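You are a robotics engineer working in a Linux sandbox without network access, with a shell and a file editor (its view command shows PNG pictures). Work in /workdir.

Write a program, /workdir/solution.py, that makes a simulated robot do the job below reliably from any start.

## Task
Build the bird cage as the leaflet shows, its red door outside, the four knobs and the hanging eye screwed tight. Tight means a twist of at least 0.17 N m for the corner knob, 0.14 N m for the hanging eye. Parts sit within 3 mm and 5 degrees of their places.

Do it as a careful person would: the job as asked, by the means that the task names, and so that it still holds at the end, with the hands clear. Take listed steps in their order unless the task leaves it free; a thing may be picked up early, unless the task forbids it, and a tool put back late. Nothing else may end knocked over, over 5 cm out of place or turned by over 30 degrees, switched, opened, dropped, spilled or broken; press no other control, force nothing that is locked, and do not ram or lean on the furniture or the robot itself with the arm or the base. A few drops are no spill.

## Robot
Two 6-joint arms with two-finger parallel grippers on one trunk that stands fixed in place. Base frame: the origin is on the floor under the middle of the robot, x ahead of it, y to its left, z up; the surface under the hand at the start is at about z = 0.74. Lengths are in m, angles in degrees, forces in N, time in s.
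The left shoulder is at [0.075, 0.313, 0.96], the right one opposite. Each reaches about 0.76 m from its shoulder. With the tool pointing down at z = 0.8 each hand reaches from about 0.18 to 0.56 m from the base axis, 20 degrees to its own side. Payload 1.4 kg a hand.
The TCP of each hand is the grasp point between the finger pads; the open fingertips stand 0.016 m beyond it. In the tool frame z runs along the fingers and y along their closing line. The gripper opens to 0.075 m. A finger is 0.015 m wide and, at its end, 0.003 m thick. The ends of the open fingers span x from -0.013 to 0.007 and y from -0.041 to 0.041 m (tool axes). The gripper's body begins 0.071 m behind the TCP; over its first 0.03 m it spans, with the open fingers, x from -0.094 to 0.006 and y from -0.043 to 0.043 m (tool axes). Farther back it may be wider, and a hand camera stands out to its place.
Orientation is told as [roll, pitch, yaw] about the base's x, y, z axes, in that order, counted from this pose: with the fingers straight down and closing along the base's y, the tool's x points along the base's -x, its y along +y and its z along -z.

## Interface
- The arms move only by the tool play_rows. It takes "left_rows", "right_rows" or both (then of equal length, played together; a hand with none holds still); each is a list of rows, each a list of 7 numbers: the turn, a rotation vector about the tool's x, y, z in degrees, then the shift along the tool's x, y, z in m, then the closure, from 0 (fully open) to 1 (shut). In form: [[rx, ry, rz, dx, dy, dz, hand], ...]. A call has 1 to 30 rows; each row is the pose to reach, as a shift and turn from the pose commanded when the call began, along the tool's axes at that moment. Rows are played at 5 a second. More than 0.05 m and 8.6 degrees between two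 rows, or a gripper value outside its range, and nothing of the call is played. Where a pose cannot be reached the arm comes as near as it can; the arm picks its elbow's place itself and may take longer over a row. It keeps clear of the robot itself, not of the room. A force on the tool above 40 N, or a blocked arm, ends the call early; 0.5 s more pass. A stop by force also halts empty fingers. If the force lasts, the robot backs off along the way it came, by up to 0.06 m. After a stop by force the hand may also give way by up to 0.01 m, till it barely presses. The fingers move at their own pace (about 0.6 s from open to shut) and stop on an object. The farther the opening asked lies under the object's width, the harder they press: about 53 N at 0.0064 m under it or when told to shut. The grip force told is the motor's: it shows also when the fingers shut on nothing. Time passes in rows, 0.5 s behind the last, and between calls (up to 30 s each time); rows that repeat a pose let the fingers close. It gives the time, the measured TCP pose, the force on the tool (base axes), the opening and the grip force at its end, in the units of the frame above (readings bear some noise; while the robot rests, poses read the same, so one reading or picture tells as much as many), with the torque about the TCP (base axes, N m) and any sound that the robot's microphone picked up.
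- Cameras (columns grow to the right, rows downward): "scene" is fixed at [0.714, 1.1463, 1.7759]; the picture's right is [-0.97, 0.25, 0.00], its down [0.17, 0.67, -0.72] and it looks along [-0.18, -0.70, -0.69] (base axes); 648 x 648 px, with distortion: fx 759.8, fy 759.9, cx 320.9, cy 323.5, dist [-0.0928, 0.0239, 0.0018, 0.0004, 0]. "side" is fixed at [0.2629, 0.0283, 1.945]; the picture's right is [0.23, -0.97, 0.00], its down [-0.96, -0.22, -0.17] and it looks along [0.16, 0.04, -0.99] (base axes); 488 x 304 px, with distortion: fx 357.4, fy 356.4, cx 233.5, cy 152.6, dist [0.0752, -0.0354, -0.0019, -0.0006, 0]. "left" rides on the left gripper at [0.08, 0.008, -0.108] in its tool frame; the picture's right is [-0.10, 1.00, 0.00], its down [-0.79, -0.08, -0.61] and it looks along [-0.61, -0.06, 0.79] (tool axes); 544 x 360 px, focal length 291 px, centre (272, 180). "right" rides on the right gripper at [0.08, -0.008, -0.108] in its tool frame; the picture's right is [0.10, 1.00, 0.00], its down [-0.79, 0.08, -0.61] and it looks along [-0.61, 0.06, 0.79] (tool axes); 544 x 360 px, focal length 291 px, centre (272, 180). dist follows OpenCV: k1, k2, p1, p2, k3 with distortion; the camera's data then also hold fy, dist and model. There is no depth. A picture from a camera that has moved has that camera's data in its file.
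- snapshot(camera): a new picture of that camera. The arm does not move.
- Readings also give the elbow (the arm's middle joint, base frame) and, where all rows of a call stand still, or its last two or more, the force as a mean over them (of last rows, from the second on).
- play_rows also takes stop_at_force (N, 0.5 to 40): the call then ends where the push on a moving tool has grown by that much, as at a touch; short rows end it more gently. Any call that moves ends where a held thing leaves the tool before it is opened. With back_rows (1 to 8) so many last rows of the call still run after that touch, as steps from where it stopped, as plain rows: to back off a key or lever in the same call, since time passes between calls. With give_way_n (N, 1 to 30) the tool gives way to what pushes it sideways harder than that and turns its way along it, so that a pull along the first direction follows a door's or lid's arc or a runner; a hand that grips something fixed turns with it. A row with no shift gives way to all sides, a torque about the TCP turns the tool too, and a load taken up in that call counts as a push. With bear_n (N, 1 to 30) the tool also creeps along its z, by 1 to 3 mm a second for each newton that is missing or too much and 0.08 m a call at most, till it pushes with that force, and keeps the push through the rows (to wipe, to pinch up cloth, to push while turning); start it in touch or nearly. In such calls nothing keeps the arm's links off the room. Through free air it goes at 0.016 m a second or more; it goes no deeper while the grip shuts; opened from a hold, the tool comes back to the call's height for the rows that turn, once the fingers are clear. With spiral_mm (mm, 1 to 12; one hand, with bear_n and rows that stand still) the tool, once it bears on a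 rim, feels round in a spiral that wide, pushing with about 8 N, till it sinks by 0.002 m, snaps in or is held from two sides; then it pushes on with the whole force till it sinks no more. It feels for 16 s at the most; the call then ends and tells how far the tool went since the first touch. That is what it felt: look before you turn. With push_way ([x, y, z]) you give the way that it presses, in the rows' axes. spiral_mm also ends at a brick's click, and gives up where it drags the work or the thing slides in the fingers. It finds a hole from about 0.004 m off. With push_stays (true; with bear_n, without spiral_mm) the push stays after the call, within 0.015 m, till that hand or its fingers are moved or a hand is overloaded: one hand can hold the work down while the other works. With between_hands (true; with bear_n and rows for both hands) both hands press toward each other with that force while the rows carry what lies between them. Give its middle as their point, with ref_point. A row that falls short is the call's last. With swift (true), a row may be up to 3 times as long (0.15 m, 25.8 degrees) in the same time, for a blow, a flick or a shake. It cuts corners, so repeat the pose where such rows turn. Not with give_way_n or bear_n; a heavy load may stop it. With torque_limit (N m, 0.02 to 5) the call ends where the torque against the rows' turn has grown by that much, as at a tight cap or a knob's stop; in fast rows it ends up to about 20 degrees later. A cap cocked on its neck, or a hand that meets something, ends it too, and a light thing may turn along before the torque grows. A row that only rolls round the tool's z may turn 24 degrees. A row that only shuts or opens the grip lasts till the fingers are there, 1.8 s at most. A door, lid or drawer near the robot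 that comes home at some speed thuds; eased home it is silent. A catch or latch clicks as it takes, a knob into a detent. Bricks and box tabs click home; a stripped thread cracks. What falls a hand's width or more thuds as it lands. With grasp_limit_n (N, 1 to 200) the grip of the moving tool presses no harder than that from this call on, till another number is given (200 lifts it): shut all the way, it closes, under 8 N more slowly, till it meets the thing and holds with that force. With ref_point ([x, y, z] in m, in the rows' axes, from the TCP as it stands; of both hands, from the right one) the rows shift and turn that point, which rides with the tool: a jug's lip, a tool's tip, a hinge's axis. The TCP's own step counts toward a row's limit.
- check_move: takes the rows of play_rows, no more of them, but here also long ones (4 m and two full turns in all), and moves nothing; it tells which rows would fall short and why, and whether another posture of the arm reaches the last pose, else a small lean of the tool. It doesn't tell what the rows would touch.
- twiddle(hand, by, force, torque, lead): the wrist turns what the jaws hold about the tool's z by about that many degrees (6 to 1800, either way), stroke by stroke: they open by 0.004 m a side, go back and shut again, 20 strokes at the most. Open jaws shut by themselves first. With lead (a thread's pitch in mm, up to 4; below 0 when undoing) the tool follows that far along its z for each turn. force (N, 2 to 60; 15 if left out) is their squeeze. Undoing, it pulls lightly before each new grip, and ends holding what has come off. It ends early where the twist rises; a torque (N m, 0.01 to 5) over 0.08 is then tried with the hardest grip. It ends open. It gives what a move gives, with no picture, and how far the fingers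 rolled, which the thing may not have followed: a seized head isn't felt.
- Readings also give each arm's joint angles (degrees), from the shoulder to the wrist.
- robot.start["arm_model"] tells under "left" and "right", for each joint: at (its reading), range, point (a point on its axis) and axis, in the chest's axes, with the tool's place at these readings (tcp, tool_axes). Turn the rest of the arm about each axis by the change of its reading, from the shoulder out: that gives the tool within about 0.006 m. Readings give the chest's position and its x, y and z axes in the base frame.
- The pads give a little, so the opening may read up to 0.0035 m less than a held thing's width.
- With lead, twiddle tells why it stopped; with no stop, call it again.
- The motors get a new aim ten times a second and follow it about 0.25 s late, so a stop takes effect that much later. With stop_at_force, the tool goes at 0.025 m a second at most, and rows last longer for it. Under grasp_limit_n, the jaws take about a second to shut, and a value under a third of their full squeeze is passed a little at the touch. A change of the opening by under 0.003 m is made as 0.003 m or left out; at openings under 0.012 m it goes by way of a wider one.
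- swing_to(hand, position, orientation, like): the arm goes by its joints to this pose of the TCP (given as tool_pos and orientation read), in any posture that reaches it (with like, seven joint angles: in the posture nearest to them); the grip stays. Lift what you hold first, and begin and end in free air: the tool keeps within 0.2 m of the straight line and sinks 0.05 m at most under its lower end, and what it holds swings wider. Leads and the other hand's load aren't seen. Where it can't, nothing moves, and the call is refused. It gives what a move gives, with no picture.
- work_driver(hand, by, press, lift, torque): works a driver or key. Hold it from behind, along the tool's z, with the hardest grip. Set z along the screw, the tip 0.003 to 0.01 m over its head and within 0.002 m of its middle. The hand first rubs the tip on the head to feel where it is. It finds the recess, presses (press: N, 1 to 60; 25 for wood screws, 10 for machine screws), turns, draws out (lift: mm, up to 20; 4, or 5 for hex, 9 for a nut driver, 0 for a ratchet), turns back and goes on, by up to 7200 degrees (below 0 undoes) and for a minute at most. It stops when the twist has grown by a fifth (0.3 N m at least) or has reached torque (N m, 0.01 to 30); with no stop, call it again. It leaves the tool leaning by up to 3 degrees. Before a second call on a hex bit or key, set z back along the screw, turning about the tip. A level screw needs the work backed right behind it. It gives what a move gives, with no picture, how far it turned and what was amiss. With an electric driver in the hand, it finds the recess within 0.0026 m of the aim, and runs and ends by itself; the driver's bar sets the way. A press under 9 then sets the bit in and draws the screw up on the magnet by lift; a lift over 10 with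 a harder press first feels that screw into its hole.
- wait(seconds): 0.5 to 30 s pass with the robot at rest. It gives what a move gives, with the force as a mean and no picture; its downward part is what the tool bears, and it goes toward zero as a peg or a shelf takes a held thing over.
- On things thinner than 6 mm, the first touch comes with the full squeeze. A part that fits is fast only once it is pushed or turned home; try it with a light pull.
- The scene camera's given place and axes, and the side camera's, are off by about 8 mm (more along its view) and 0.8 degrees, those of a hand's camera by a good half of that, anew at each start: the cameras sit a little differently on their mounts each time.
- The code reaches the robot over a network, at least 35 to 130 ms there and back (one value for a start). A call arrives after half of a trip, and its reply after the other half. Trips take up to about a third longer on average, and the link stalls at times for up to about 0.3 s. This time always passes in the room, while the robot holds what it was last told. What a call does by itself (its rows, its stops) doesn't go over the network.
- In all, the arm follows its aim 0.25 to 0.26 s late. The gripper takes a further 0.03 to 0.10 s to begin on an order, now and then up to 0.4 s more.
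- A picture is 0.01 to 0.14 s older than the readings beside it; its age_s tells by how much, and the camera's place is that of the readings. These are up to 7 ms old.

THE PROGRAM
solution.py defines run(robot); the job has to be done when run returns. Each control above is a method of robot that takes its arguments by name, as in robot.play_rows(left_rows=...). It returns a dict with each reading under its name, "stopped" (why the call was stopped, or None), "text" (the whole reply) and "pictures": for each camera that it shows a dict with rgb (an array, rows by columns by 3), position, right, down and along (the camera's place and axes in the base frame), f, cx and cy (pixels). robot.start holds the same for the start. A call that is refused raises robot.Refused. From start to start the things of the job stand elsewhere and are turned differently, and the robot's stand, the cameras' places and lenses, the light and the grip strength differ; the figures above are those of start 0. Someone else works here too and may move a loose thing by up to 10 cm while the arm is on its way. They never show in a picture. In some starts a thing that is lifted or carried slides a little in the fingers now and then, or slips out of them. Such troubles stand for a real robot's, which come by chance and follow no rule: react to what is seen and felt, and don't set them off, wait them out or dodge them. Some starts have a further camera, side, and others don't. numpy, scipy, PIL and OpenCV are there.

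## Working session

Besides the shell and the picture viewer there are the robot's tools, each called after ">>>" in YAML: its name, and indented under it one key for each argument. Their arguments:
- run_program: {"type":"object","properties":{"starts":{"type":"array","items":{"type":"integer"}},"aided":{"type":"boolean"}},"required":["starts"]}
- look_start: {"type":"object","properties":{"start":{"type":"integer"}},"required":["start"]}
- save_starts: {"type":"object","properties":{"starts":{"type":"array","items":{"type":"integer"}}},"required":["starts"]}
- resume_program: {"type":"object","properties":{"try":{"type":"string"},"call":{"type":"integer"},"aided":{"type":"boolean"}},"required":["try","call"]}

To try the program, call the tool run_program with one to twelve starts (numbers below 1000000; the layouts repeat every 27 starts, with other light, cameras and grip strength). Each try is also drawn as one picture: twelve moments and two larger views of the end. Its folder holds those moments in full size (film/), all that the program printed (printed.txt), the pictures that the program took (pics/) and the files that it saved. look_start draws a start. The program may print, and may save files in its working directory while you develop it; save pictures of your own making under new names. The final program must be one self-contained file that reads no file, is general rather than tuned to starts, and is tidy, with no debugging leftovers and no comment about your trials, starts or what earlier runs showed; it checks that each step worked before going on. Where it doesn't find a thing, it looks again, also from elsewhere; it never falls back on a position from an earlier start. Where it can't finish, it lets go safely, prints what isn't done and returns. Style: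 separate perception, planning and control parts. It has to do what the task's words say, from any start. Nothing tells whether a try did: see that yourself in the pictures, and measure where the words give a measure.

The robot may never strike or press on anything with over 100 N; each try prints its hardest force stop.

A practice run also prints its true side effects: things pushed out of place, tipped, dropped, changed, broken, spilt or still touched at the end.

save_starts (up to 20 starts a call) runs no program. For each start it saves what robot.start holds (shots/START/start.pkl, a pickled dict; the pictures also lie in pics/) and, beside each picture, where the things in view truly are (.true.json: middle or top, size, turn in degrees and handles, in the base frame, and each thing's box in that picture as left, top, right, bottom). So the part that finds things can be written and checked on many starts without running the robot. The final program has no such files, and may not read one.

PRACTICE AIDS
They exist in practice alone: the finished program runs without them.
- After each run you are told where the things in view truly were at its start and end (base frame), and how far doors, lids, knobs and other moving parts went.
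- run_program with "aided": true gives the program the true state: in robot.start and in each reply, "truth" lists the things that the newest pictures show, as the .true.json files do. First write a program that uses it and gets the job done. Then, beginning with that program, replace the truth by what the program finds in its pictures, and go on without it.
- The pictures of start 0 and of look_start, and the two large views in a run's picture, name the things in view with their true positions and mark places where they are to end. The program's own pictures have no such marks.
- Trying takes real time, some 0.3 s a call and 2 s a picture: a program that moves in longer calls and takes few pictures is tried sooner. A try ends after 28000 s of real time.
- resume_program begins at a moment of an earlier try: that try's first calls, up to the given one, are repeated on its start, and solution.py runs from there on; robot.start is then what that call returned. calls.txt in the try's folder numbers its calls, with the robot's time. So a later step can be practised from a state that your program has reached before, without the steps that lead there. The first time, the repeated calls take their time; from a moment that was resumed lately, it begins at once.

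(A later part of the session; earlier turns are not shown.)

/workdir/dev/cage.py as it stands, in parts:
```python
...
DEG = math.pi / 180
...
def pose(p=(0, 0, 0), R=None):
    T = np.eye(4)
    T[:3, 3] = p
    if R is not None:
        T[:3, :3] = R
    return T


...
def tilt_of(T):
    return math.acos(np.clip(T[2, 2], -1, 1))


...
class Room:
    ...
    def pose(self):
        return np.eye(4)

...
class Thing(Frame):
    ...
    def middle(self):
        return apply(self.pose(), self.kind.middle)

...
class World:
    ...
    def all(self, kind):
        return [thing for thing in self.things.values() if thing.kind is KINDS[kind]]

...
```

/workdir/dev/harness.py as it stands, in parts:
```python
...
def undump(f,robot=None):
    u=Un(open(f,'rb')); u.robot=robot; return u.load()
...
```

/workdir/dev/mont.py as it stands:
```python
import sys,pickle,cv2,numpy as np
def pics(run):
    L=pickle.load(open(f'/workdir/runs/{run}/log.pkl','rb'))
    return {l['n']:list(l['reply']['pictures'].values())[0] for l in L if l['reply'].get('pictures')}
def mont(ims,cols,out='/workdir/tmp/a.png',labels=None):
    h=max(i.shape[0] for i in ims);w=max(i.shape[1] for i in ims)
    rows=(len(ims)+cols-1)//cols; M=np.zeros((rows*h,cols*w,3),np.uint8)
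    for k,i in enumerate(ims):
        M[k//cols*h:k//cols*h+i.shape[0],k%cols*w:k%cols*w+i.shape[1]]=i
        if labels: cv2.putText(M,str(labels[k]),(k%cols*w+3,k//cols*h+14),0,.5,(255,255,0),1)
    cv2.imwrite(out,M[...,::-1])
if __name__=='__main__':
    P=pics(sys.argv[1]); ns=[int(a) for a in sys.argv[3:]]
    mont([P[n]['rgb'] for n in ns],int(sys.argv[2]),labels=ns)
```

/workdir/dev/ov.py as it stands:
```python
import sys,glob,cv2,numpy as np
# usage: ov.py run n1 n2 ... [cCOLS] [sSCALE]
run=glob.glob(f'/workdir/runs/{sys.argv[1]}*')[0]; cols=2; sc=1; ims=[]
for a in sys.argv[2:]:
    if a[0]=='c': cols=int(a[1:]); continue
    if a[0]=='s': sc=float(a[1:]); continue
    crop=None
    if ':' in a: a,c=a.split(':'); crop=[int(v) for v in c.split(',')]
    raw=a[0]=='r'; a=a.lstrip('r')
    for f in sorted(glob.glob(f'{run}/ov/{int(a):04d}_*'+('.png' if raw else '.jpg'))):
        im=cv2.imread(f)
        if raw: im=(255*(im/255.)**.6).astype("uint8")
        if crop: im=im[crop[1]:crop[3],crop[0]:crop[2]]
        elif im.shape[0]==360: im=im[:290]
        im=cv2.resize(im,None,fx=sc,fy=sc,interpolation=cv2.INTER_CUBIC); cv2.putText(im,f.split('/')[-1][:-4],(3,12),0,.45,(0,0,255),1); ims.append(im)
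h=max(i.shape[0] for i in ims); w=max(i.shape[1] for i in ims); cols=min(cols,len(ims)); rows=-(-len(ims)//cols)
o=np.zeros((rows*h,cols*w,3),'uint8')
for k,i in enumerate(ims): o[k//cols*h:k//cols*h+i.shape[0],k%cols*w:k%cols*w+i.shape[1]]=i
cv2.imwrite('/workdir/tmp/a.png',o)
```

```bash
cd /workdir/runs; grep -v "^    see" 044_start124/log.txt | sed -n '/CHECKPOINT base/,$p' | grep -v "hold \[\|    left \|    right \|retry\|views\|doubt\|hover\|seen \[\|score\|judge\|down \[\|top \[" | cut -c1-150 | head -70
```

```text
[137] CHECKPOINT base 378s 560r 79c 301M 168m
[138] MOVED base [433. -41. 849.] 68.0 6 from estimate 13
[243] route tray 0.8 r[-28,-22,19]p41>seat
[250] at [-0.9 -0.5 0.5 | -0.3 -0.3 -0.1] -2.3
[255] CHECKPOINT over 792s 818r 113c 309M 203m
[301]    poor False 9 0.27
[303]    poor True 9 0.26
[308]    poor False 9 0.29
[315]    poor False 8 0.24
[317]    poor True 9 0.25
[317] TROUBLE the tray does not go in
[321] route tray 2.9 r[-28,-22,19]p42>seat
[323] CHECKPOINT over 926s 928r 121c 318M 203m
[327] MOVED base [460. -32. 848.] 80.0 5 from estimate 35
[330] TROUBLE the cage does not show where it was thought to be
[333] MOVED base [455. -41. 848.] 82.0 6 from estimate 12
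[334] route tray 2.9 r[-28,-22,19]p41>seat
[336] CHECKPOINT over 964s 957r 123c 318M 203m
[349] MOVED base [458. -42. 849.] 82.0 5 from estimate 9
[390] TROUBLE the tray does not go in
[394] route tray 2.8 r[-28,-22,19]p47>seat
[396] CHECKPOINT over 1076s 1043r 130c 361M 246m
[452] TROUBLE the tray does not go in
[456] route tray 2.8 r[-28,-22,19]p48>seat
[458] CHECKPOINT over 1204s 1132r 137c 361M 246m
[512] TROUBLE the tray does not go in
[516] route tray 2.8 r[-28,-22,19]p50>seat
[518] CHECKPOINT over 1319s 1219r 143c 369M 258m
[572] TROUBLE the tray does not go in
[576] route tray 2.8 r[-28,-22,19]p50>seat
[578] CHECKPOINT over 1431s 1305r 150c 373M 258m
[632] TROUBLE the tray does not go in
[636] route tray 2.8 r[-28,-22,19]p50>seat
[638] CHECKPOINT over 1544s 1384r 156c 373M 258m
[659] bottom [-1.5 0.9 5.5 | 0.9 0.7 -0.1] [-2.4, -0.8, 5.4]
[662] MOVED base [458. -46. 838.] 82.0 0 from estimate 13
[662] bottom [-5.0 4.2 2.0 | 1.2 2.0 0.0] [-3.0, -2.0, 5.3]
[668]   left [-3.8 2.2 2.3 | -0.3 1.1 0.8] ERR [-3.5  2.3  2.3] tilt e1.2 t0 yaw e0.8 t0 true [ 0.  0. 28.]
[668] TROUBLE the tray is not down in its seat
[673] route tray 1.1 l[-28,-22,19]p45>seat
[681] at [2.0 1.8 -0.7 | -0.2 0.2 0.1] -2.0
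[685] CHECKPOINT over 1632s 1436r 161c 373M 258m
[701] bottom [0.3 -0.1 3.0 | 0.4 0.1 0.0] [-4.7, 4.9, 2.6]
[707]   left [0.1 -0.8 -0.4 | 0.0 2.3 -0.4] ERR [-1.3 -1.1 -4.4] tilt e2.3 t3 yaw e-0.4 t0 true [ 2.   0.3 32. ]
[707] CHECKPOINT tray 1668s 1462r 164c 373M 260m
[707] route cup 1 2.9 r[0,0,21]p34>seat
[715] at [0.1 0.6 -0.5 | -0.2 -0.1 0.1] -1.2
[722] CHECKPOINT over 1706s 1481r 165c 373M 261m
[742] bottom [-0.4 0.4 -1.9 | 0.0 0.2 0.1] [-3.0, -3.1, 1.1]
[748]   left [-0.6 0.8 -0.2 | -0.2 -0.2 0.0] ERR [-2.5  0.6 -7.2] tilt e0.3 t3 yaw e0.0 t31 true [ 61.9 -30.7  41. ]
[748] CHECKPOINT cup 1 1767s 1532r 177c 378M 261m
[748] route cup 2 1.8 r[0,0,21]p41>seat
[755] at [-0.6 -0.8 -0.1 | 0.3 0.0 0.2] -0.9
[760] CHECKPOINT over 1797s 1547r 179c 378M 261m
[780] bottom [-2.6 1.9 1.2 | 0.2 0.4 -0.0] [1.7, 2.3, 1.4]
[783] MOVED cup [ 420. -101.  774.] 22.0 0 from estimate 13
[786]   left [0.2 0.1 0.2 | -0.2 0.7 0.1] ERR [0.3 0.2 0.2] tilt e0.7 t0 yaw e-44.9 t26 true [-59.9  31.   34. ]
[786] CHECKPOINT cup 2 1860s 1603r 193c 379M 264m
[786] route perch 1 2.1 l[0,0,73]p16>seat
[793] at [1.0 -0.9 -1.1 | 0.1 0.1 0.1] -1.4
[799] CHECKPOINT over 1892s 1617r 195c 379M 265m
[812] bottom [0.3 2.1 5.4 | 0.5 -0.2 -0.1] [0.8, -1.5, 4.5]
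[815] bottom [1.5 2.6 0.2 | 0.8 0.1 -0.4] [0.9, -2.0, 5.0]
[821]   left [0.6 0.2 -0.3 | -0.1 0.7 0.7] ERR [ 1.4 -0.6  0.2] tilt e0.7 t0 yaw e0.7 t-2 true [-28.3 -21.1  58. ]
[821] CHECKPOINT perch 1 1940s 1650r 202c 379M 265m
[821] route perch 2 1.4 l[0,0,73]p51>seat
[829] at [1.1 0.3 -0.1 | 0.0 0.0 0.0] -0.9
[834] CHECKPOINT over 1968s 1663r 203c 379M 265m
[847] bottom [0.7 1.0 1.8 | 0.0 0.0 0.2] [1.3, 0.3, 3.4]
[850] MOVED perch [476. -77. 798.] 172.0 0 from estimate 14
```

```bash
cd /workdir/runs; grep -v "^    see" 044_start124/log.txt | sed -n '1,/route tray 0.8/p' | grep -v "hold \[\|    left \|    right \|views\|doubt\|hover\|seen \[\|judge\|down \[\|top \[" | cut -c1-150 | tail -48; grep "see 13[0-9]" 044_start124/log.txt | cut -c1-220
```

```text
[6]    score rack 9.6 [543. 286. 764.] 0
[6]    score base 14.4 [643. -32. 838.] 0
[6]    score roof 13.8 [ 643. -325.  772.] 0
[6]    score tray 9.1 [ 426. -280.  753.] 0
[6]    score leaflet 19.3 [872. -21. 873.] 0
[9]    align [1.0 -9.1 -10.4 | 1.4 -0.6 1.2] 1.12
[34]    align [4.8 0.0 -10.2 | 0.4 2.4 -0.9] 1.33
[38]    align [-0.4 2.7 -1.6 | -0.6 -0.1 -0.1] 1.35
[52]    score cup 1 28.2 [ 629. -551.  755.] 0
[52]    score door 14.3 [441. 409. 752.] 69
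[52]    score cup 2 28.1 [ 452. -429.  755.] 0
[52]    score knob 1 17.7 [489.   3. 752.] 90
[52]    score knob 2 17.6 [ 418. -111.  752.] 90
[52]    score knob 3 17.6 [413.  69. 752.] 90
[52]    score knob 4 9.5 [358. 250. 752.] 90
[52]    score eye 24.7 [ 453. -518.  747.] 101
[52] CHECKPOINT survey 165s 381r 62c 301M 169m
[52] site [ 0.41 -0.03] ['knob 1', 'knob 2', 'knob 3']
[52] route knob 1 2.7 r[0,0,9]p20>table
[59] at [-1.1 0.6 -0.4 | -0.1 0.1 0.3] -0.6
[68] CHECKPOINT knob 1 225s 437r 68c 301M 166m
[68] route knob 2 1.7 r[0,0,9]p19>table
[74] at [-1.2 2.3 0.1 | -0.3 -0.0 0.0] -0.4
[82] CHECKPOINT knob 2 252s 458r 70c 301M 205m
[82] route knob 3 15.2 l[0,0,9]p49>air r[0,0,9]p12>table
[90] at [1.2 -0.4 -1.9 | -0.1 -0.1 -0.1] -0.6
[103] at [0.8 -1.9 -1.1 | 0.3 -0.2 -0.1] -0.6
[114] CHECKPOINT knob 3 335s 535r 77c 301M 168m
[114] carriage 3.8433253651633237 0.020675464960190855
[136]    retry 1 base 0.15 0.52
[137] base [13.3 -14.1 -0.0 | -5.5 1.7 -1.9] ERR [-0. -0. -0.] tilt e0.0 t6 yaw e-0.0 t0 true [ 0.  0. 98.]
[137] CHECKPOINT base 378s 560r 79c 301M 168m
[138] MOVED base [433. -41. 849.] 68.0 6 from estimate 13
[243] route tray 0.8 r[-28,-22,19]p41>seat
    see 136 left tray:0.27 short1:0.36 leaflet:0.56 table:0.52 roof:0.47 post1:0.61 doorway:0.56 short2:0.09 cup2:0.46 knob1:0.02 knob3:0.18 eye:0.31 cup1:0.57 knob2:0.65 long:0.73 post2:0.60 base:0.15
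    see 136 left base:0.52
    see 137 right tray:0.46 leaflet:0.55 rack:0.34 doorway:0.38 roof:0.49 long:0.55 cup2:0.64 table:0.77 eye:0.54 knob2:0.66 cup1:0.62 knob1:0.00 knob3:0.29 base:0.46
```

```bash
cd /workdir/runs; sed -n '/^\[597\] CHECKPOINT short 2/,/^\[614\] CHECK/p;/^\[666\] CHECKPOINT long/,/^\[685\] TROUBLE/p' 044_start117/log.txt | sed 's/\(see [0-9]* [a-z]*\) .*\(doorway:[0-9.]*\).*/\1 \2/' | grep -v "see [0-9]* [a-z]* [^d]" | cut -c1-150
```

```text
[597] CHECKPOINT short 2 1406s 1515r 229c 365M 267m
[597] route doorway 3.2 l[0,0,104]p15>rack
    see 601 left doorway:0.51
    see 603 left doorway:0.54
[605] at [-0.9 -0.3 -0.2 | 0.2 -0.0 -0.2] -1.0
    see 607 left doorway:0.49
[607]     left 0.49 ERR [-1.7 -0.2 -0.3] tilt e0.9 t1 yaw e19.2 t19 true [-322.    65.8  145. ]
[607] hold [0.0 -0.0 0.9 | 0.1 -0.3 0.0]
    see 610 left doorway:0.34
[610]     left 0.34 ERR [-0.5 -0.5 -0.1] tilt e90.5 t90 yaw e18.9 t19 true [-294.   -12.4   85. ]
[610] hold [-0.1 0.0 0.2 | 0.1 -0.1 0.0]
    see 614 left doorway:0.32
    see 614 left doorway:0.32
[614]    retry 1 doorway 0.32 0.32
    see 614 left 
[614]    retry 1 doorway 0.32 0
[614] CHECKPOINT doorway 1442s 1533r 231c 365M 267m
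[666] CHECKPOINT long 1541s 1602r 238c 365M 267m
[666] route doorway 7.6 l[0,0,104]p90>air r[0,0,144]p60>seat
    see 669 left doorway:0.28
    see 669 left doorway:0.29
[669]    retry 1 doorway 0.28 0.29
[669]    score doorway 5.1 [486. 181. 824.] 0
    see 669 left doorway:0.63
[669]    retry 1 doorway 0.28 0.63
[669] TROUBLE the doorway is not as it was thought to be
[675] route doorway 1.0 l[0,0,144]p60>seat
    see 678 left doorway:0.21
    see 678 left doorway:0.20
[678]    retry 1 doorway 0.21 0.2
[678]    score doorway 2.7 [555. 250. 755.] 90
    see 678 left doorway:0.46
[678]    retry 1 doorway 0.21 0.46
[678] TROUBLE the doorway is not as it was thought to be
[681] route doorway 14.6 l[0,0,104]p102>air r[-88,0,77]p99>air l[0,0,144]p60>seat
    see 685 left doorway:0.12
    see 685 left doorway:0.13
[685]    retry 1 doorway 0.12 0.13
[685]    score doorway 3.0 [578. 279. 824.] 0
    see 685 left doorway:0.07
[685]    retry 1 doorway 0.12 0.07
[685] TROUBLE the doorway is not where it was
```

```bash
cd /workdir/runs; grep "see " 044_start124/log.txt | awk '$2<245' | grep -o "see [0-9]* [a-z]*\|knob1:[0-9.]*" | tr '\n' ' ' | sed 's/see /\n/g' | grep knob1 | tr '\n' ';' | cut -c1-1200; cd ../dev; python - <<'EOF'
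from env import *
for n in (52,68,114,137):
    w=undump(f'/workdir/runs/044_start124/ck/{n}.pkl'); print(n,[(t.name,(t.middle()*1e3).round(),round(tilt_of(t.pose())/DEG),t.misses) for t in w.world.all('knob')+[w.things['base']]])
EOF
python ov.py 044_start124 s1 c3 68 117 122 136 137 138
```

```text
55 right knob1:0.53 ;57 right knob1:0.47 ;61 right knob1:0.28 ;64 right knob1:0.56 ;68 right knob1:0.42 ;70 right knob1:0.48 ;72 right knob1:0.48 ;76 right knob1:0.72 ;86 left knob1:0.79 ;95 left knob1:0.63 ;110 right knob1:0.43 ;114 right knob1:0.47 ;136 left knob1:0.02 ;137 right knob1:0.00 ;
52 [('knob 1', array([489.,   3., 752.]), 90, 0), ('knob 2', array([ 418., -111.,  752.]), 90, 0), ('knob 3', array([413.,  69., 752.]), 90, 0), ('knob 4', array([358., 250., 752.]), 90, 0), ('base', array([646., -34., 838.]), 0, 0)]
68 [('knob 1', array([ 536., -139.,  755.]), 0, 0), ('knob 2', array([ 418., -110.,  754.]), 89, 0), ('knob 3', array([412.,  69., 753.]), 87, 0), ('knob 4', array([358., 251., 752.]), 84, 0), ('base', array([645., -32., 838.]), 0, 0)]
114 [('knob 1', array([ 536., -138.,  755.]), 0, 0), ('knob 2', array([ 374., -422.,  755.]), 0, 0), ('knob 3', array([ 529., -195.,  755.]), 0, 0), ('knob 4', array([359., 253., 752.]), 84, 0), ('base', array([645., -32., 838.]), 0, 0)]
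137 [('knob 1', array([ 536., -138.,  755.]), 0, 2), ('knob 2', array([ 374., -422.,  755.]), 0, 0), ('knob 3', array([ 528., -195.,  755.]), 0, 0), ('knob 4', array([358., 253., 752.]), 84, 0), ('base', array([428., -36., 837.]), 6, 0)]
```

View /workdir/tmp/a.png

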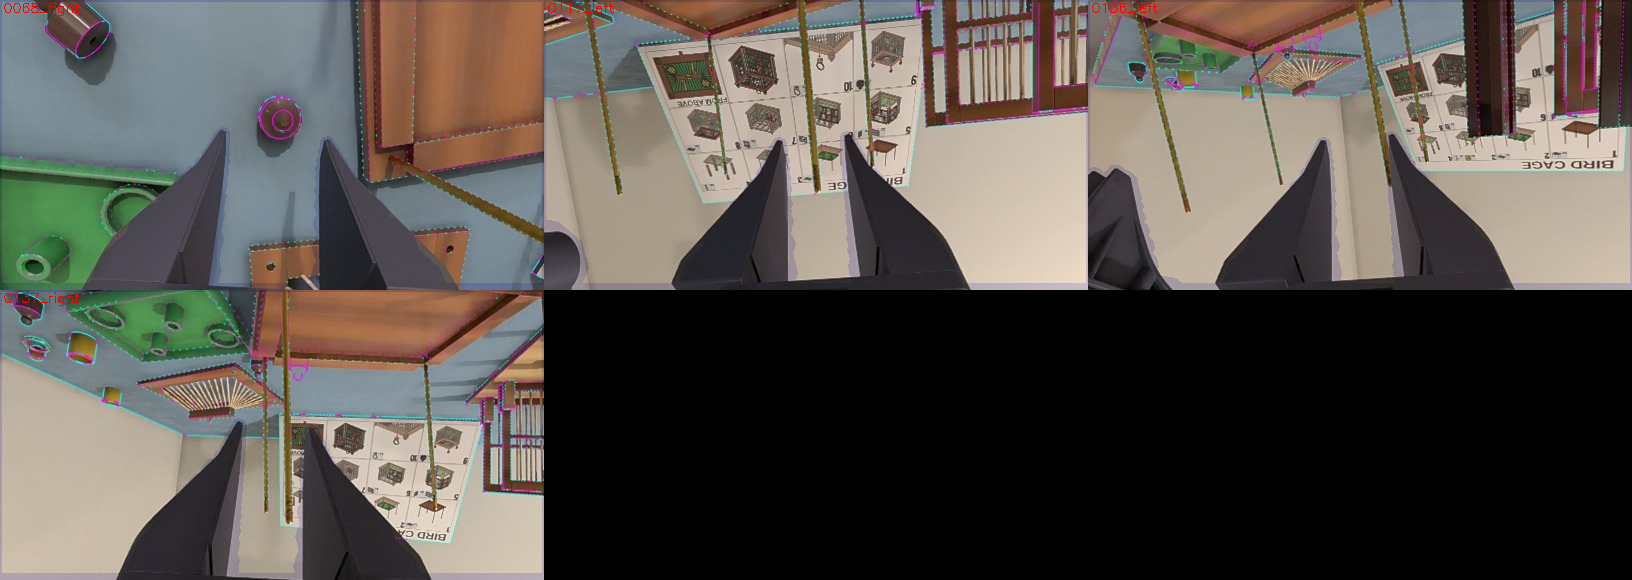

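```bash
cd /workdir; wc -l src/*.py; cat src/j_job.py
```

```text
   138 src/a_geom.py
   142 src/b_shape.py
   138 src/c_arm.py
   337 src/d_see.py
   264 src/e_kit.py
   437 src/f_world.py
   245 src/g_find.py
   584 src/h_plan.py
   199 src/i_ctrl.py
   381 src/j_job.py
   210 src/k_fit.py
   147 src/l_job.py
  3222 total


# ---------------------------------------------------------------------------- control: finding and handling the parts

def home(arm):
    return arm.inverse(pose((0.29, 0.06 + 0.33 * arm.side, 1.11), tool_axes(45 * DEG, -15 * DEG * arm.side)))


class Worker:
    """Looks at, picks up, passes on and sets down the parts."""

    def __init__(self, robot):
        self.world = World()
        self.rig, self.planner, self.finder = Rig(robot, self.world), Planner(self.world), Finder(self.world)
        self.things, self.tools = self.world.things, self.world.tools
        self.fixed, self.engaged = [name for name in robot.start["pictures"] if name not in HANDS], set()

    def jostle(self, size=0.4):
        """Allows for the cage's having been pushed by about so many millimetres."""
        self.things["base"].loosen(spread((size, size, 0), (0, 0, 0.6 * size)))

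    def look(self, camera, only=None):
        """Takes a picture and fits to it what is known; where little fits even with the arm at rest, arm and cage are put in doubt."""
        for at_rest in (False, True):
            picture, saved = self.rig.snapshot(camera), self.world.belief.save()
            if camera in HANDS and self.tools[camera].doubt() > 1.0 * DEG:
                self.finder.align(picture)
            picture.supports = self.world.observe(picture, only)
            standing = [thing for thing in picture.supports if thing.line()[-1].parent is self.world.room]
            if camera not in HANDS or len(standing) < 3 or np.median([picture.supports[thing] for thing in standing]) > 0.25:
                break
            log("   poor", at_rest, len(standing), round(np.mean([picture.supports[thing] for thing in standing]), 2))
            if at_rest:
                self.world.retry(picture, standing, lambda: (self.tools[camera].strain(0.8 * DEG, 0.6 * DEG), self.jostle(6)))
            else:
                self.world.belief.restore(saved)
                self.rig.rest()
        if max(picture.supports.values(), default=0) > PLAIN:
            for thing in standing:
                thing.misses = thing.misses + 1 if picture.supports[thing] < SUPPORTED / 2.5 else 0
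        return picture

    def go(self, hand, goal):
        """Moves an arm to joint angles by a free path, sending the other arm home if it is in the way."""
        idle = other(hand)
        self.make_room(hand, self.tools[hand].arm.forward(goal[None]))
        corners = self.planner.path(hand, goal)
        if corners is None and idle not in self.engaged and not self.at_home(idle):
            away = self.planner.path(idle, home(self.tools[idle].arm))
            if away is not None:
                self.rig.travel(idle, away)
        corners = self.planner.path(hand, goal) if corners is None else corners
        if corners is None:
            raise Trouble(f"the {hand} arm finds no free path")
        self.rig.travel(hand, corners)

    def at_home(self, hand):
        return travel(self.tools[hand].joints(), home(self.tools[hand].arm)) < 0.02

    def go_home(self, hand):
        if not self.at_home(hand):
            self.go(hand, home(self.tools[hand].arm))

    def make_room(self, hand, poses):
        """Sends the other arm home if it is free and near where this one has to go."""
        tool, idle = self.tools[hand], self.tools[other(hand)]
        centres, radii = idle.arm.body(idle.joints(), idle.opening)
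        q, near = tool.arm.inverse(np.array(poses)), Space([], centres[0], radii)
        if idle.hand not in self.engaged and near.clearance(tool.arm, q, tool.opening, self.planner.load(hand), own=False).min() < 0.035:
            self.go_home(idle.hand)

    def peer(self, hand, points, wanted):
        """Takes the picture by a hand that shows most of what is wanted of some points, if there is one that shows enough."""
        space, options = self.planner.space(arm=other(hand)), []
        for target in self.world.rng.choice(points, 8, p=wanted / wanted.sum()):
            steep = [view for view in zip(*self.planner.views(hand, target, (0.2, 0.38), space, 500)) if view[1][2, 2] < -0.55]
            options += [(wanted @ self.world.plainness(self.world.imagine(hand, *view), points), view[0]) for view in steep[:24:3]]
        for gain, q in sorted(options, key=lambda option: -option[0])[:4]:
            corners = self.planner.path(hand, q) if gain > 2.5 else None
            if corners is not None:
                self.rig.travel(hand, corners)
                return self.look(hand)
        return None

    def calibrate(self, hand):
        """Has a hand look at the large parts until it is known how its arm is off."""
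        large = [thing for thing in self.world.known() if thing.kind.pinches and thing.kind.radius > 0.06]
        points = np.vstack([np.zeros((0, 3))] + [apply(thing.pose(), thing.kind.points[::50]) for thing in large])
        points = points[(points[:, 1] * self.tools[hand].arm.side > -0.2) & (points[:, 2] < TABLE_Z + 0.06)]
        for _ in range(3):
            if len(points) and self.tools[hand].doubt() > 0.8 * DEG:
                self.peer(hand, points, np.ones(len(points)))

    def tour(self, near=np.zeros(3), within=9.0):
        """Has the free hands take pictures of the table, or of a part of it, until they have shown its spots about twice."""
        spots = itertools.product(np.arange(-0.33, 0.2, 0.045), np.arange(-0.58, 0.6, 0.045), [0.018])
        points, pictures = apply(self.things["table"].pose(), list(spots)), []
        wanted = 1e-6 + (np.linalg.norm(points[:, :2] - near[:2], axis=1) < within) * np.where(points[:, 0] < 0.7, 1.0, 0.3)
        for hand in [hand for hand in HANDS if not self.world.held(hand)]:
            self.calibrate(hand)
            own, before = points[:, 1] * self.tools[hand].arm.side > -0.15, len(pictures)
            while len(pictures) < before + 7 and (picture := self.peer(hand, points[own], wanted[own])):
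                pictures.append(picture)
                wanted *= 1 - 0.75 * self.world.plainness(picture, points)
            self.go_home(hand)
        return pictures

    def survey(self, start):
        """Finds the furniture and the parts, and learns on them how the arms and the cameras are off."""
        for hand in HANDS:
            self.world.sight_fingers(hand, start["pictures"][hand])
            self.rig.anchor(hand)
        for hand in HANDS:
            self.go_home(hand)
        pictures = [self.rig.snapshot(name) for name in self.fixed]
        rack, table = self.things["rack"], self.things["table"]
        if self.finder.find([rack], pictures, 2.0, looks=FULL_RACK):
            raise Trouble("the rack is not to be seen")
        for name, local in SLOTS.items():
            self.things[name].reset(rack, local, spread((0.5, 0.5, 0.1), (0.3, 0.3, 0.5 if "perch" not in name else 5)))
            self.things[name].known = True
        table.reset(rack, TABLE_FROM_RACK, spread((1.5, 1.5, 0.1), (0.02, 0.02, 0.1)))
        table.known = True
        for picture in pictures:
            self.world.observe(picture)
        big = [self.things[name] for name in ("leaflet", "base", "roof", "tray")]
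        for _ in range(2):
            lost = [thing for thing in big if not thing.known]
            self.finder.find([thing for thing in lost if thing.kind.pinches], pictures, 3.0)
            self.finder.find([thing for thing in lost if not thing.kind.pinches], pictures, 3.0,
                             near=apply(table.pose(), (0.2, 0, 0)), askew=25 * DEG)
            for picture in pictures[:len(self.fixed)]:
                self.world.observe(picture, lost)
            self.planner.surveyed = all(thing.known for thing in big)
            pictures += self.tour() if len(pictures) == len(self.fixed) else []
        for kinds in (("cup", "door"), ("knob",), ("eye",)):
            self.finder.find([thing for kind in kinds for thing in self.world.all(kind)], pictures, 2.0)
        for thing in self.things.values():
            if not thing.known:
                self.seek(thing)
        self.planner.surveyed = True

    def confirm(self, hand, thing):
        """Looks at a thing, which someone may have moved, and gives it up as lost if it is nowhere near."""
        if thing.parent is not self.world.room:
            self.look(hand)
            return
        thing.loosen(spread((2.5, 2.5, 0), (0, 0, 1.5)), thing.kind.middle)
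        picture, near, looks = self.look(hand), thing.middle(), self.world.assembly(thing)
        for widen in (lambda: thing.loosen(spread((8, 8, 1), (2, 2, 12)), thing.kind.middle),
                      lambda: self.finder.find([thing], [picture], 2.0, near=near, within=0.11, looks=looks)):
            if picture.supports.get(thing, 1) < PLAIN:
                self.world.retry(picture, self.world.family(thing), widen)
        if picture.supports.get(thing, 1) < 1.3 * SUPPORTED:
            self.world.lose(thing)
            raise Trouble(f"the {thing.name} is not where it was")

    def seek(self, thing):
        """Searches for a thing that has been moved or has fallen, round its last place and then all over the table."""
        near, looks = thing.middle(), self.world.assembly(thing)
        self.world.lose(thing)
        for within, by_hand in [(0.15, False)] * (thing.name == "base") + [(0.15, True), (9.0, True), (9.0, True)]:
            pictures = (self.tour(near, within) if by_hand else []) + [self.look(name) for name in self.fixed]
            if not self.finder.find([thing], pictures, 2 + 15 * thing.kind.radius, near=near, within=within, looks=looks):
                break
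        else:
            raise Trouble(f"the {thing.name} is not to be seen")
        log("found", thing.name, thing.middle() * 1000, near * 1000, round(tilt_of(thing.pose()) / DEG))

    def regrip(self, thing):
        """Notes that a thing has turned in the fingers: into another pinch at the same place that fits their opening, or anyhow."""
        tool, old, T = thing.parent, thing.grasp, inv(thing.local)
        anyhow = pinch(old.centre / MM, T[:3, 1], tool.opening / MM, force=old.force, flat=None)
        grasps = [Grasp(T, hold, tool.opening + 0.02, 0.0) for hold in [*thing.kind.pinches, anyhow] if np.allclose(hold[0], old.centre)]
        self.world.grip(thing, Hold(tool.hand, next(grasp for grasp in grasps if grasp.fills(tool.opening))))

    def withdraw(self, hand):
        """Takes a hand out of a tight place: up with what it holds, else by the freest way."""
        tool, thing = self.tools[hand], self.world.held(hand)
        if thing and not thing.grasp.fills(tool.opening) and self.rig.shut(hand, thing.grasp.force) > 0.002:
            self.regrip(thing)
        if thing and thing.grasp.fills(tool.opening):
            return self.rig.glide(hand, shifted(tool.pose(), self.planner.site(thing, thing.pose(), 0.0).lift * EZ))
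        if thing:
            self.world.lose(thing)
        self.engaged.discard(hand)
        self.rig.open(hand, max(tool.opening, self.rig.asked[hand]))
        space, T = self.planner.space(arm=other(hand)), tool.pose()
        if space.clearance(tool.arm, tool.joints(), tool.opening)[0] < MARGIN:
            ends = [T] + [shifted(backed(T, back), up * EZ) for back, up in ((0.04, 0), (0.03, 0.03), (0, 0.04))]
            gaps = [np.nan_to_num(space.clearance(tool.arm, tool.arm.inverse(line(T, end, 8)), tool.opening), nan=-1.0) for end in ends]
            self.rig.glide(hand, ends[np.argmax([row.mean() + 3 * row.min() for row in gaps])])

    def recover(self):
        """Takes both hands out of where they are, the empty ones first and home."""
        for hand in sorted(HANDS, key=lambda hand: bool(self.world.held(hand))):
            with contextlib.suppress(Trouble):
                self.withdraw(hand)
                if hand not in self.engaged:
                    self.go_home(hand)
        if self.things["base"].known:
            self.jostle(4)
            self.track_cage(self.look("scene", self.world.family(self.things["base"])))

    def track_cage(self, picture):
        for axis in (EX, EY):
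            self.world.slide(picture, self.things["base"], axis, -0.035, 0.035)

    def catch_up(self, needed):
        """Seeks the things that pictures have failed to show or that are lost and needed, and frees the hands of any other."""
        for thing in self.things.values():
            if thing.known and thing.misses > 1 and thing.parent is self.world.room and thing.kind.pinches:
                with contextlib.suppress(Trouble):
                    self.seek(thing)
        for thing in (self.things["base"], needed):
            if not thing.known:
                self.seek(thing)
        for hand in HANDS:
            if self.world.held(hand) not in (None, needed):
                self.put_aside(self.world.held(hand))

    def persist(self, step, thing, *args, tries=10):
        """Carries out a step with a thing, starting it afresh after each trouble."""
        for tries_left in reversed(range(tries)):
            try:
                self.catch_up(thing)
                step(thing, *args)
                checkpoint(self, thing.name)
                return
            except Trouble as trouble:
                log("TROUBLE", trouble)
                self.recover()
                if not tries_left:
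                    raise
                if isinstance(trouble, NoWay) and step != self.put_aside and thing.name != "base":
                    with contextlib.suppress(Trouble):
                        self.dislodge(thing)

    def approach(self, thing, hand, place, opening):
        """Takes the open fingers by sight to a tool pose, which is a function of what is seen of a thing."""
        tool, trim, planned = self.tools[hand], np.zeros(6), place()
        self.make_room(hand, [planned, shifted(planned, 0.1 * EZ)])
        self.rig.open(hand, opening)
        self.go(hand, tool.arm.inverse(backed(planned, STANDOFF)))
        for back in (0.024, 0):
            self.confirm(hand, thing)
            q = tool.arm.inverse(line(tool.pose(), place(), 4)[1:])
            if astray(place(), planned, 0.016, 20 * DEG) or not self.planner.space([thing]).clearance(tool.arm, q, opening).min() > -0.002:
                raise Trouble(f"the {thing.name} is not as it was thought to be")
            self.rig.glide(hand, backed(place(), back), trim=trim)
            trim += 0.7 * self.rig.miss(hand, backed(place(), back))
        if np.linalg.norm(gap(tool.pose(), place())[:3]) > 0.007:
            raise Trouble(f"the {hand} hand does not get to the {thing.name}")
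        self.engaged.add(hand)
        return trim

    def pick(self, thing, hold, lift=0.0):
        """Goes to a thing, shuts a hand on it and lifts it."""
        hand, grasp = hold
        trim = self.approach(thing, hand, lambda: thing.pose() @ grasp.tool, grasp.opening)
        at = mm(gap(inv(grasp.tool) @ inv(thing.pose()) @ self.tools[hand].pose(), np.eye(4)))  # dev
        opening = self.rig.shut(hand, grasp.force)
        log("at", at, round((opening - grasp.width) * 1000, 1))
        if grasp.flat is None and opening > grasp.width / 2:
            opening = grasp.width = self.rig.shut(hand, grasp.force)
        if not grasp.fills(opening):
            self.rig.open(hand, grasp.opening)
            if not isinstance(thing.parent, Tool):
                self.world.lose(thing)
            raise Trouble(f"the {hand} hand missed the {thing.name}")
        self.world.grip(thing, hold)
        if lift:
            self.rig.glide(hand, shifted(self.tools[hand].pose(), lift * EZ), trim=trim)

    def regard(self, camera, thing):
        """Looks at a held thing, and seeks it more widely if it does not show where it is thought to be."""
        picture, tip = self.look(camera), 0.7 if thing.grasp.flat else 3
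        for size in (3, 9):
            if picture.supports.get(thing, 1) < 0.8 * PLAIN:
                self.world.retry(picture, [thing], lambda: (thing.parent.strain(0.7 * DEG), thing.loosen(
                    spread((size, 0.5, size), (tip, 1.5 * size, tip)), thing.grasp.centre)), 1.27 * PLAIN)
        log("   ", camera, round(picture.supports.get(thing, -1), 2), tru(self, thing))
        return picture

    def check_hold(self, thing):
        """Looks how a thing now sits in the fingers."""
        hand = thing.parent.hand
        if not thing.grasp.fills(self.tools[hand].opening):
            raise Trouble(f"the {thing.name} slipped out")
        before = thing.local  # dev
        thing.loosen(spread((0.7, 0.1, 0.7), (0.3, 1.5, 0.3) if thing.grasp.flat else 1.5), thing.grasp.centre)
        picture = self.regard(hand, thing)
        if thing.kind is KINDS["post"]:
            self.world.slide(picture, thing, EZ, -0.035, 0.003)
        log("hold", mm(gap(thing.local, before)))

    def let_go(self, hand, opening):
        self.rig.open(hand, opening)
        self.engaged.discard(hand)
        self.tools[hand].strain(0.2 * DEG)
        self.rig.glide(hand, backed(self.tools[hand].pose(), STANDOFF), 0.02)

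    def carry(self, thing, site):
        """Takes a held thing over a site by a free path, and checks that the way down is free as it then sits in the fingers."""
        tool, top = thing.parent, shifted(site.pose, site.lift * EZ + site.aside)
        self.go(tool.hand, tool.arm.inverse(top @ inv(thing.local)))
        self.check_hold(thing)
        q = tool.arm.inverse(line(shifted(site.pose, site.lift * EZ), site.pose, 5) @ inv(thing.local))
        if not self.planner.space([thing]).clearance(tool.arm, q, tool.opening).min() > -0.003:
            raise Trouble(f"the {thing.name} has turned in the fingers")

    def set_down(self, thing, site):
        """Lowers a held thing onto the table or the rack and leaves it there."""
        hand, rough = thing.parent.hand, 1 if site.kind == "table" else 15
        self.rig.glide(hand, shifted(site.pose, -0.0015 * EZ) @ inv(thing.local))
        thing.attach(self.world.room)
        if site.rest is None:
            thing.loosen(spread((1.5, 1.5, 3), 3), thing.grasp.centre)
            self.world.expect(thing, self.world.room, site.pose, spread((50, 50, 0.1 * rough), (0.07 * rough, 0.07 * rough, 30)))
        else:
            thing.reset(self.world.room, site.rest, spread((3, 3, 0.1), (0.1, 0.1, 8)))
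        self.let_go(hand, thing.grasp.opening)
        self.confirm(hand, thing)

    def bring(self, thing, goals, liking=0.0, **terms):
        """Brings a thing to one of the goal sites, or over it if it is a seat, changing the hold as needed; gives that site."""
        for hold, site in self.planner.route(thing, goals, liking, **terms):
            if not isinstance(thing.parent, Tool):
                self.pick(thing, hold, self.planner.site(thing, thing.pose()).lift)
                self.check_hold(thing)
            elif thing.parent.hand != hold.hand:
                giver, opening = thing.parent.hand, thing.grasp.opening
                self.pick(thing, hold)
                self.let_go(giver, opening)
                self.go_home(giver)
            if astray(inv(thing.local), hold.grasp.tool, 0.012, 15 * DEG):
                raise Trouble(f"the {thing.name} does not sit in the fingers as planned")
            self.carry(thing, site)
            if site.kind in ("table", "rack"):
                self.set_down(thing, site)
        return site

    def put_aside(self, thing):
        """Sets a thing down nearby where the cage leaves it in reach: on its foot if it has one, or at the worst as it lies."""
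        lying = ([rest @ twin for rest in thing.kind.rests for twin in thing.kind.twins] if isinstance(thing.parent, Tool)
                 else [thing.kind.resting(thing.pose()[:3, :3])])
        for rests, rough, most in ((thing.kind.stands, None, 18), (lying, self.planner.rough_grasps, math.inf),
                                   (thing.kind.stands, None, math.inf)):
            sites = self.planner.resting_sites(thing, rests if thing.parent is not self.things["rack"] else [])
            sites.sort(key=lambda site: np.linalg.norm(site.pose[:2, 3] - thing.middle()[:2]) + 0.8 * abs(site.pose[0, 3] - 0.38))
            sites = list(itertools.islice((site for site in sites[:120] if self.planner.in_reach(thing, site.pose)), 30)) * 4
            with contextlib.suppress(NoWay):
                if sites:
                    goals = sites if rough else [self.planner.leaning(thing, site) for site in sites]
                    return self.bring(thing, goals, np.array([2 * tilt_of(site.pose) for site in sites]), makeshifts=rough, most=most)
        raise NoWay(f"there is no way to set the {thing.name} aside")

    def rake(self, thing):
        """Slides a small thing that no hand can take, with the shut fingers, to where it may be taken."""
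        (hand, grasp), shift, end = self.planner.shove(thing)
        start = thing.pose()  # dev
        self.approach(thing, hand, lambda: thing.pose() @ grasp.tool, 0.0)
        way = [shifted(thing.pose() @ grasp.tool, step) for step in (0 * EZ, shift, 0.9 * shift + 0.03 * EZ)]
        self.rig.move(hand, np.vstack([self.rig.line(hand, a, b, 0.006) for a, b in zip(way, way[1:])]))
        thing.local = end
        self.let_go(hand, FULL_OPENING / 2)
        self.confirm(hand, thing)
        log("raked", mm(gap(end, start)), mm(gap(thing.pose(), start)))

    def scoop(self, thing):
        """Lifts a flat thing by a raised edge."""
        self.bring(thing, [Site(shifted(thing.pose(), 0.06 * EZ - 0.03 * EX), 0.0, "air")], makeshifts=self.planner.scoops)

    def dislodge(self, thing):
        """Gets a thing that has no way to its place to lie elsewhere, or at least into a hand."""
        steps = [self.put_aside]
        if thing.parent is self.world.room and thing.kind.radius < 0.06:
            steps = [self.scoop] * (thing.name == "door") + [self.put_aside, self.rake]
        for step in steps:
            with contextlib.suppress(NoWay):
                return self.persist(step, thing, tries=1)
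```

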